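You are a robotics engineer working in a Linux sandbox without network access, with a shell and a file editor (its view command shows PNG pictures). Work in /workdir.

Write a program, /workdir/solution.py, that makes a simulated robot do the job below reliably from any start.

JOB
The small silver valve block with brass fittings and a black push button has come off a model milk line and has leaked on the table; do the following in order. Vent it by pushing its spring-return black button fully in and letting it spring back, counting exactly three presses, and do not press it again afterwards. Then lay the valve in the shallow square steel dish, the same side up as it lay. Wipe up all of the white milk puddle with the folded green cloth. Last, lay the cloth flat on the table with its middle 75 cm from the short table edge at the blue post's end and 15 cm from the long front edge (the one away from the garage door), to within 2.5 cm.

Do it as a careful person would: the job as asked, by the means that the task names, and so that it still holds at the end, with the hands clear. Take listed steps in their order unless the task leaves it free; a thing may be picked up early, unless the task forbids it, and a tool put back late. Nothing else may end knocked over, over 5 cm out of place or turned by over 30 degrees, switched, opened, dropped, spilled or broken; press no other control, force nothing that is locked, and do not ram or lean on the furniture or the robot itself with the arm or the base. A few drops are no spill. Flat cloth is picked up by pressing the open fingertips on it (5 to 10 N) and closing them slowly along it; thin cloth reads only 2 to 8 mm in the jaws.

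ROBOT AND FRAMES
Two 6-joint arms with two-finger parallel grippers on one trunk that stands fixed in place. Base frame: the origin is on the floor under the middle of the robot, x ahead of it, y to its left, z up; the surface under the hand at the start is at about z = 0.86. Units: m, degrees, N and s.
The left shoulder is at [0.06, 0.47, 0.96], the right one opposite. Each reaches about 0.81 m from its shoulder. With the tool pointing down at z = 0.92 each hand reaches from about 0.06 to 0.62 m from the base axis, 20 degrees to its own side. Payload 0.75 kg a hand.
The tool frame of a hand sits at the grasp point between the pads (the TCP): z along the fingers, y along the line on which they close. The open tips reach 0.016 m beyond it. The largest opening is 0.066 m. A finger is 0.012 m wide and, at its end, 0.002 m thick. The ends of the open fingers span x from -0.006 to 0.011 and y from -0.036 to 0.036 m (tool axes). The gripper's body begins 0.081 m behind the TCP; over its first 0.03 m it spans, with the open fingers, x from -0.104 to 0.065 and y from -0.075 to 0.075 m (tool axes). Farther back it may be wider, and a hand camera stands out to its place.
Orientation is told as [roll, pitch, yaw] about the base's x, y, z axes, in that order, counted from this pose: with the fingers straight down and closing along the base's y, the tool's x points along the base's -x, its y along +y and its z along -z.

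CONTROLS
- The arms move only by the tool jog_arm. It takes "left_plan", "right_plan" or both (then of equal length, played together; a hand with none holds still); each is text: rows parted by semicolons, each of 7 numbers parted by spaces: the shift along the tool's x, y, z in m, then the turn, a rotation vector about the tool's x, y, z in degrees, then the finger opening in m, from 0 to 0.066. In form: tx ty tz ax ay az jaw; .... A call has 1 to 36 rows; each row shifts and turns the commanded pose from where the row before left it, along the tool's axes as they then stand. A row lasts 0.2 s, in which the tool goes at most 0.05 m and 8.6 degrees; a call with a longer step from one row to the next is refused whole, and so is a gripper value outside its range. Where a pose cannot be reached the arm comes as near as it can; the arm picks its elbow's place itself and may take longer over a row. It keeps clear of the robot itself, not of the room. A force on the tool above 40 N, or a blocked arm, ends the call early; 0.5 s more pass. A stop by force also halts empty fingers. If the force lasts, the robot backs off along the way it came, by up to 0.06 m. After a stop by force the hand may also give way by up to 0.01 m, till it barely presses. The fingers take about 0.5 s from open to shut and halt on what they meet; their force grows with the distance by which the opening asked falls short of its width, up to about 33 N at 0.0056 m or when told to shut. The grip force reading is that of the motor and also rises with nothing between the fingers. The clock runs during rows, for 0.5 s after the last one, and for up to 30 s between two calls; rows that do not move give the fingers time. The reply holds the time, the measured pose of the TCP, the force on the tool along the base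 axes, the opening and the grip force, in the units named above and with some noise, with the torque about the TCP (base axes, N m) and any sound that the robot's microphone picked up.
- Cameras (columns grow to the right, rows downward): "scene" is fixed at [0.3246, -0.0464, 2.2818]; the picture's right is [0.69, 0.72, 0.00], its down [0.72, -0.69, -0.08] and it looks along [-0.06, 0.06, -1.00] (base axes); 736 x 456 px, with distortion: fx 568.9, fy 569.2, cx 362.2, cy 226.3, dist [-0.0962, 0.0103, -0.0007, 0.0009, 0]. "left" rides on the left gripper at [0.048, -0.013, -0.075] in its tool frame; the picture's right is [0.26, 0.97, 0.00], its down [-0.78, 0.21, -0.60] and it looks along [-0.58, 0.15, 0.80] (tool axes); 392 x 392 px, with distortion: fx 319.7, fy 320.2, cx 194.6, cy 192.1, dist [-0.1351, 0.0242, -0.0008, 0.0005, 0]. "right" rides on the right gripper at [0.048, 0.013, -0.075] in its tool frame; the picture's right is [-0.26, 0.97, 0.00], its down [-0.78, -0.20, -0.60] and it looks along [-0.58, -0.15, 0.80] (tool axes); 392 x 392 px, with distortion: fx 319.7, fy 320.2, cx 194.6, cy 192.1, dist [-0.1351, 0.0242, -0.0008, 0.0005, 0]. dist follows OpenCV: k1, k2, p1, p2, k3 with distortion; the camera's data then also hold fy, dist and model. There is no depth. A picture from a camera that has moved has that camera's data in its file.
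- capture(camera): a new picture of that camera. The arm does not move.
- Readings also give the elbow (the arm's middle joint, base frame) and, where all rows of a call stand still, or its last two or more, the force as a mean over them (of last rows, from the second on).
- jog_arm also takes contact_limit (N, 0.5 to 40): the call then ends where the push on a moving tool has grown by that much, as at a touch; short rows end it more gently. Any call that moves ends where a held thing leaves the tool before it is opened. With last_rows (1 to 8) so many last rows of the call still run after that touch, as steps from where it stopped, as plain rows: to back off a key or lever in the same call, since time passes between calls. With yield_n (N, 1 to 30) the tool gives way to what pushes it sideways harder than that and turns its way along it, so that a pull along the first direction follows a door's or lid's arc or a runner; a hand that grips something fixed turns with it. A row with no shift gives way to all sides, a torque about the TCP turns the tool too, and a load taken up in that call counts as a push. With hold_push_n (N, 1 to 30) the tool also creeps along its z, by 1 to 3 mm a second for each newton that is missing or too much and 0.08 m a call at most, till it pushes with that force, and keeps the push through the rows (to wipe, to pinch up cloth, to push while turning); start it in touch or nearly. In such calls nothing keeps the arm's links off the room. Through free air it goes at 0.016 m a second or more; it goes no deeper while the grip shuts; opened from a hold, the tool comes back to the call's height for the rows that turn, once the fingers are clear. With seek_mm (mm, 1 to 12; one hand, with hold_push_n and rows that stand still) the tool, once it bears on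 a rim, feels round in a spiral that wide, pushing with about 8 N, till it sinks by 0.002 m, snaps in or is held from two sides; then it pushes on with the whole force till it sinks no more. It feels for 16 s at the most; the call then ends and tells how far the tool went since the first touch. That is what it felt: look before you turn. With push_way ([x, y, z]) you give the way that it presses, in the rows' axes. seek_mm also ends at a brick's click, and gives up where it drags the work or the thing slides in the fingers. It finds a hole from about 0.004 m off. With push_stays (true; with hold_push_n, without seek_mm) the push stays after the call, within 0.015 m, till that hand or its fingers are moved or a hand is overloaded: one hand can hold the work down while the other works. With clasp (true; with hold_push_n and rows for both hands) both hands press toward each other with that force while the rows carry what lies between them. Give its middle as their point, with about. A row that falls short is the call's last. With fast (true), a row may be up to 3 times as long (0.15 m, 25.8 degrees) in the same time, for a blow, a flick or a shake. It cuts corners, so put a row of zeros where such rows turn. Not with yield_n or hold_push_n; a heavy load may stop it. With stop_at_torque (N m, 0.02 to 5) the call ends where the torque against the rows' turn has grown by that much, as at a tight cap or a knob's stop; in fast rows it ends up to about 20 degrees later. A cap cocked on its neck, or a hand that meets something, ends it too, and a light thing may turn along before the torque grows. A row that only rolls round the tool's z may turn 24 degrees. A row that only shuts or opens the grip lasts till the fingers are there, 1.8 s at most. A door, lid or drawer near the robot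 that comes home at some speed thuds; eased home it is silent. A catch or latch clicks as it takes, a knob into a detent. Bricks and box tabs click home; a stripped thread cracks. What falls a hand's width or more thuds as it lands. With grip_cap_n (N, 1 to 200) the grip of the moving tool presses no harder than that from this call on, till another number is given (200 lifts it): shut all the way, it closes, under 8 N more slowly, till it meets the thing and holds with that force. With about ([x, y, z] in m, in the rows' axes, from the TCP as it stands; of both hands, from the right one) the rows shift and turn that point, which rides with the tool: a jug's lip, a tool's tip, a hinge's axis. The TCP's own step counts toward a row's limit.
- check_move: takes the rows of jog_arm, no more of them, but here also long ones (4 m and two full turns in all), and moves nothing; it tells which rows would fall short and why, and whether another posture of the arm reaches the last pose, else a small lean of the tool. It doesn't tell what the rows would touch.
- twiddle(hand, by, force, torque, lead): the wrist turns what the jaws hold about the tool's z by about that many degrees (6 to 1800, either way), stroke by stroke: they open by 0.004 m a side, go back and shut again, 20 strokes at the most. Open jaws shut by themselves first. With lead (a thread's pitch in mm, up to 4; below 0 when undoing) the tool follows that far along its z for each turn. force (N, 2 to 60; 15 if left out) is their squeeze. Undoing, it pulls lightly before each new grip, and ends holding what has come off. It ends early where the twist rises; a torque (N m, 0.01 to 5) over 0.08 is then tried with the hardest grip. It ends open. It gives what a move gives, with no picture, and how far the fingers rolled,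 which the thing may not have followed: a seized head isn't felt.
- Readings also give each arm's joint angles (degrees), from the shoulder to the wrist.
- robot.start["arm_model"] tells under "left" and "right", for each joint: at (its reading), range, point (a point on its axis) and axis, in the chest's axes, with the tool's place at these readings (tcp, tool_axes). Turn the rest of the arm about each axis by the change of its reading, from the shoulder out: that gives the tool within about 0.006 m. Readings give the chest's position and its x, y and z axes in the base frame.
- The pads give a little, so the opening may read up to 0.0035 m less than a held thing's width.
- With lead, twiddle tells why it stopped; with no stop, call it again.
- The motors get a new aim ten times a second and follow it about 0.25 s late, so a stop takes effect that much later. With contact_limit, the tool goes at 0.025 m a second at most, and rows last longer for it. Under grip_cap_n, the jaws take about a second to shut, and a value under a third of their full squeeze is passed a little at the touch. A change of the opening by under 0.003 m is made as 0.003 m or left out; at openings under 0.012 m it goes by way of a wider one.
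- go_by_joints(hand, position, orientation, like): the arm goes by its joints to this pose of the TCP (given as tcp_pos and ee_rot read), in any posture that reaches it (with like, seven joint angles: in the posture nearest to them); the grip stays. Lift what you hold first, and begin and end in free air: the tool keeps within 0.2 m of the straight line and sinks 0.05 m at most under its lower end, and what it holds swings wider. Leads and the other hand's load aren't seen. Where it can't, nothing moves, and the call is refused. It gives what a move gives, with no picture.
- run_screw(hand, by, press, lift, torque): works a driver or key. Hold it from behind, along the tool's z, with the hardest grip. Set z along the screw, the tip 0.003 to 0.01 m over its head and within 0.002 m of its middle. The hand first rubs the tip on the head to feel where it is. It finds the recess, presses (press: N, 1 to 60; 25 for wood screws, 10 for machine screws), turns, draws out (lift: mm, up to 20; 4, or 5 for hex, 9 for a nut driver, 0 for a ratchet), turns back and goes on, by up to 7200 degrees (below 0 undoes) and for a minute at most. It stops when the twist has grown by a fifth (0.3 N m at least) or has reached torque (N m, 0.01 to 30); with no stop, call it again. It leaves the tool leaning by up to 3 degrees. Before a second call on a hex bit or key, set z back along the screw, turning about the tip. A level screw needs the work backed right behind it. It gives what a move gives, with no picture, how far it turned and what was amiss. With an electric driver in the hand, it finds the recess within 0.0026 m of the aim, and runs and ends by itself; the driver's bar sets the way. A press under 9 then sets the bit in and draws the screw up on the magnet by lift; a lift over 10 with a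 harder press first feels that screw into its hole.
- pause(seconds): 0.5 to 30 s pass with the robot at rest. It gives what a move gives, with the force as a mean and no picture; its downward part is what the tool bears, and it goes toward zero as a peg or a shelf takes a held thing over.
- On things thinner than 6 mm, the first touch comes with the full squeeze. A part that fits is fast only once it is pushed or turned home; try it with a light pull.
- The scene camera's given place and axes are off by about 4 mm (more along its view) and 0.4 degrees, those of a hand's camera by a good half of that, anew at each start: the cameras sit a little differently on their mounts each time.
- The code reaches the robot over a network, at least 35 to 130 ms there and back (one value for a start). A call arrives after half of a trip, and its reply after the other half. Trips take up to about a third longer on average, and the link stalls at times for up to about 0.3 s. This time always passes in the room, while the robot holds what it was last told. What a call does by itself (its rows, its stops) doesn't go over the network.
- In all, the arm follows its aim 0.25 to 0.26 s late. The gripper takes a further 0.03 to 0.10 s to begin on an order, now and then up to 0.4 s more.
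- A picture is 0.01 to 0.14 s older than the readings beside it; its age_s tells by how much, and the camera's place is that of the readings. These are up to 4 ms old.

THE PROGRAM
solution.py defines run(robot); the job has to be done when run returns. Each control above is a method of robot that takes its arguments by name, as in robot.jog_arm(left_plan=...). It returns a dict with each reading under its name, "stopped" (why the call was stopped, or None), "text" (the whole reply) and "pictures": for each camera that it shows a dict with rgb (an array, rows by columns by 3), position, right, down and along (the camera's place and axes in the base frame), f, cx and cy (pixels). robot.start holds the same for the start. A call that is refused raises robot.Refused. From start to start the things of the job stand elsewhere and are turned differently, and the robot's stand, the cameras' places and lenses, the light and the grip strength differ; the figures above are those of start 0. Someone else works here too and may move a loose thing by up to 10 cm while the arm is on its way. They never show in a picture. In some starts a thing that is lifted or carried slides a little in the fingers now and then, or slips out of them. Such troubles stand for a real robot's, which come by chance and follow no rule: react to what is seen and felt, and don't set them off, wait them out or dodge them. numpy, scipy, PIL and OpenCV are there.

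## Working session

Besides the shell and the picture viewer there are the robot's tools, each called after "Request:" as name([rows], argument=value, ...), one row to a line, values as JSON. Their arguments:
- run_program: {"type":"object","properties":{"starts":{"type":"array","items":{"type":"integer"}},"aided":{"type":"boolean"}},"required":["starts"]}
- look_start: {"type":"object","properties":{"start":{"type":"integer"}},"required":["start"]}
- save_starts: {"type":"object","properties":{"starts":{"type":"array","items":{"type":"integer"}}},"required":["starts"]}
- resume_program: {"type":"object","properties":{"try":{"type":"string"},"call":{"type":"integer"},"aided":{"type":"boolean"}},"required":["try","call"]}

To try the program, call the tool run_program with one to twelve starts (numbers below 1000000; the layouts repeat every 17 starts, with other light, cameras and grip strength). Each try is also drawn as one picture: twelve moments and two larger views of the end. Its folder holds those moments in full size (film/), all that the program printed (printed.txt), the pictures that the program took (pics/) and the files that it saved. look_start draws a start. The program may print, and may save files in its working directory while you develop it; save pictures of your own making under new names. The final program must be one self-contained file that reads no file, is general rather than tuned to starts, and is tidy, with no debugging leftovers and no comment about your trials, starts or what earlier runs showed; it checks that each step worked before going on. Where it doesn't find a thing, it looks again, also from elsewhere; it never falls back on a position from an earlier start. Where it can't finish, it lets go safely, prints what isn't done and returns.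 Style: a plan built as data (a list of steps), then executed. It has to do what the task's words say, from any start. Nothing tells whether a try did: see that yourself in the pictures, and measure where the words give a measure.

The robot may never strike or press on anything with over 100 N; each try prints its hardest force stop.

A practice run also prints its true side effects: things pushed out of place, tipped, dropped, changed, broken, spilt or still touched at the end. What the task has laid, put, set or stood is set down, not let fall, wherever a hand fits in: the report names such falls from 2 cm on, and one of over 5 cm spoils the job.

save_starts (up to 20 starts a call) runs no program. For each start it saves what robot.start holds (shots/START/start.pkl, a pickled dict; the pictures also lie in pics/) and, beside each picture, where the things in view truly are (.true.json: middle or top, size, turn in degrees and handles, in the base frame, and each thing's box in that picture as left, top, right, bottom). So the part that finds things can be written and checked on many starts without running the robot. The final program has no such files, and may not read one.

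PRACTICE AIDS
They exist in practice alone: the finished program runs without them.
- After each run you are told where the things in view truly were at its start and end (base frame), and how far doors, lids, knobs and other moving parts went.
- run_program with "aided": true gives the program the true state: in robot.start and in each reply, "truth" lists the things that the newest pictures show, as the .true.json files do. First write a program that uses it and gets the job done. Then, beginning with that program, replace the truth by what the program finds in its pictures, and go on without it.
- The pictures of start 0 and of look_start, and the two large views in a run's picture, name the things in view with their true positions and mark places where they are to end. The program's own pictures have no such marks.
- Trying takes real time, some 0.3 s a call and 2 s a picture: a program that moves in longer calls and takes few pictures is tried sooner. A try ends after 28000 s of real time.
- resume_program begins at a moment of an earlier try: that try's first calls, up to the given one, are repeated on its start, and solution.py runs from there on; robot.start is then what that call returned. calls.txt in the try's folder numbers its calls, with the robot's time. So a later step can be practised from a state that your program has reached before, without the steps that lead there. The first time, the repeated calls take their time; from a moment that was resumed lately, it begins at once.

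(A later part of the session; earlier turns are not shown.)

View /tmp/a.png

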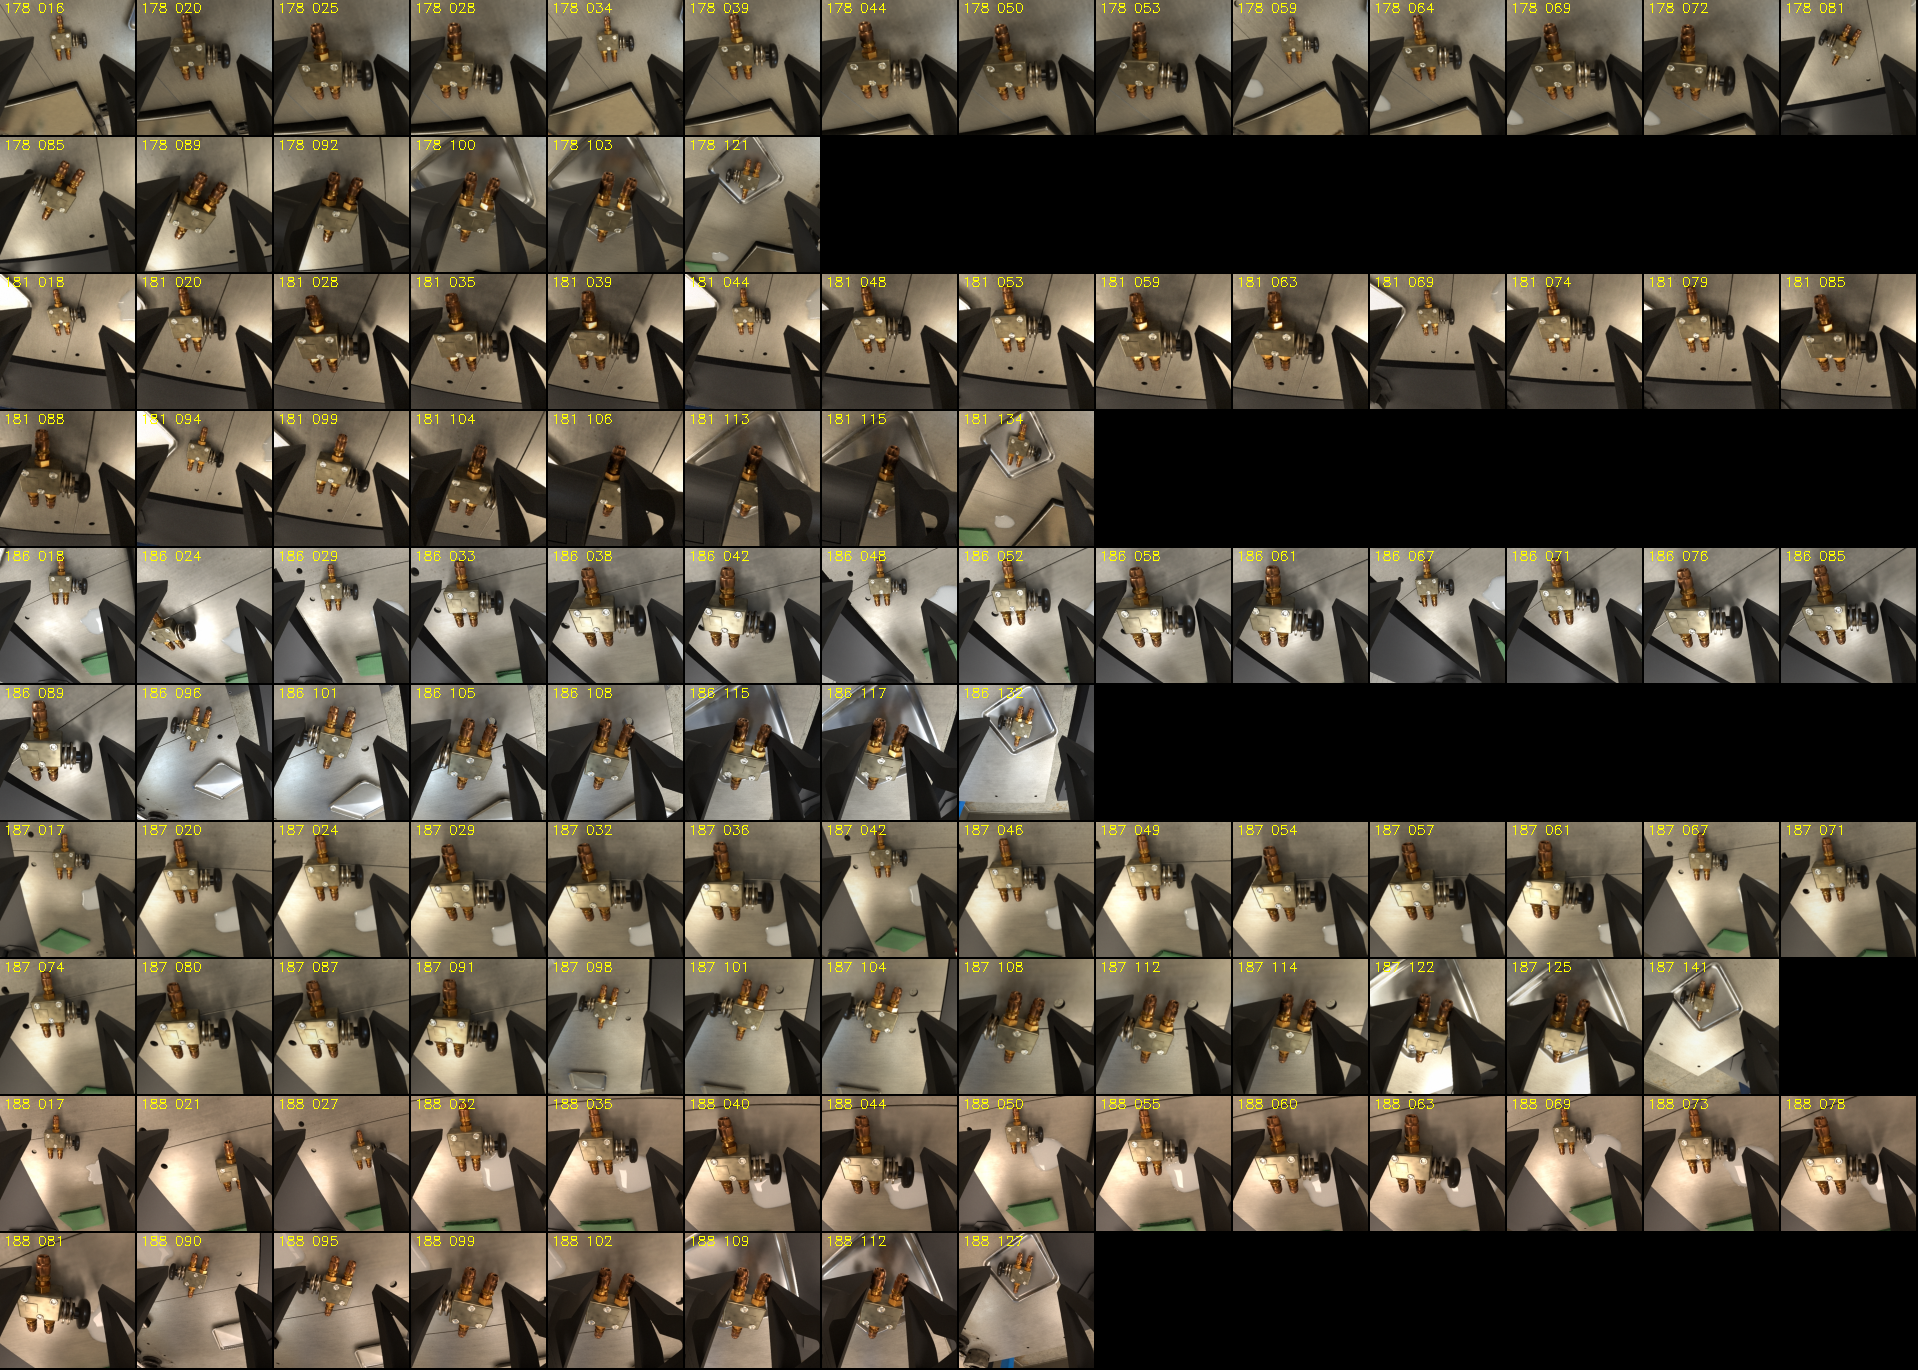

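View /workdir/runs/063_start184/film.png

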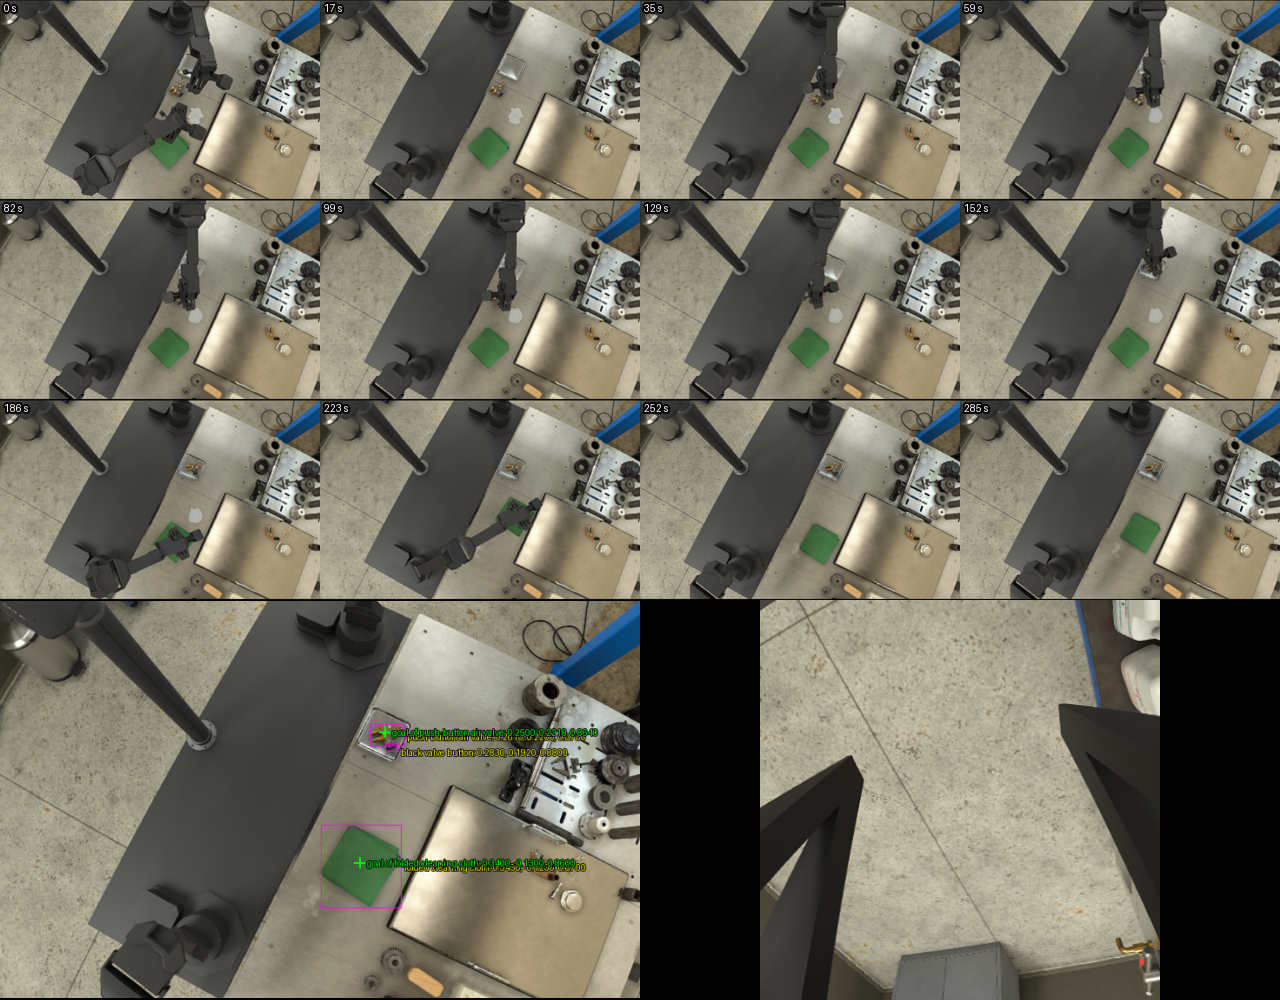

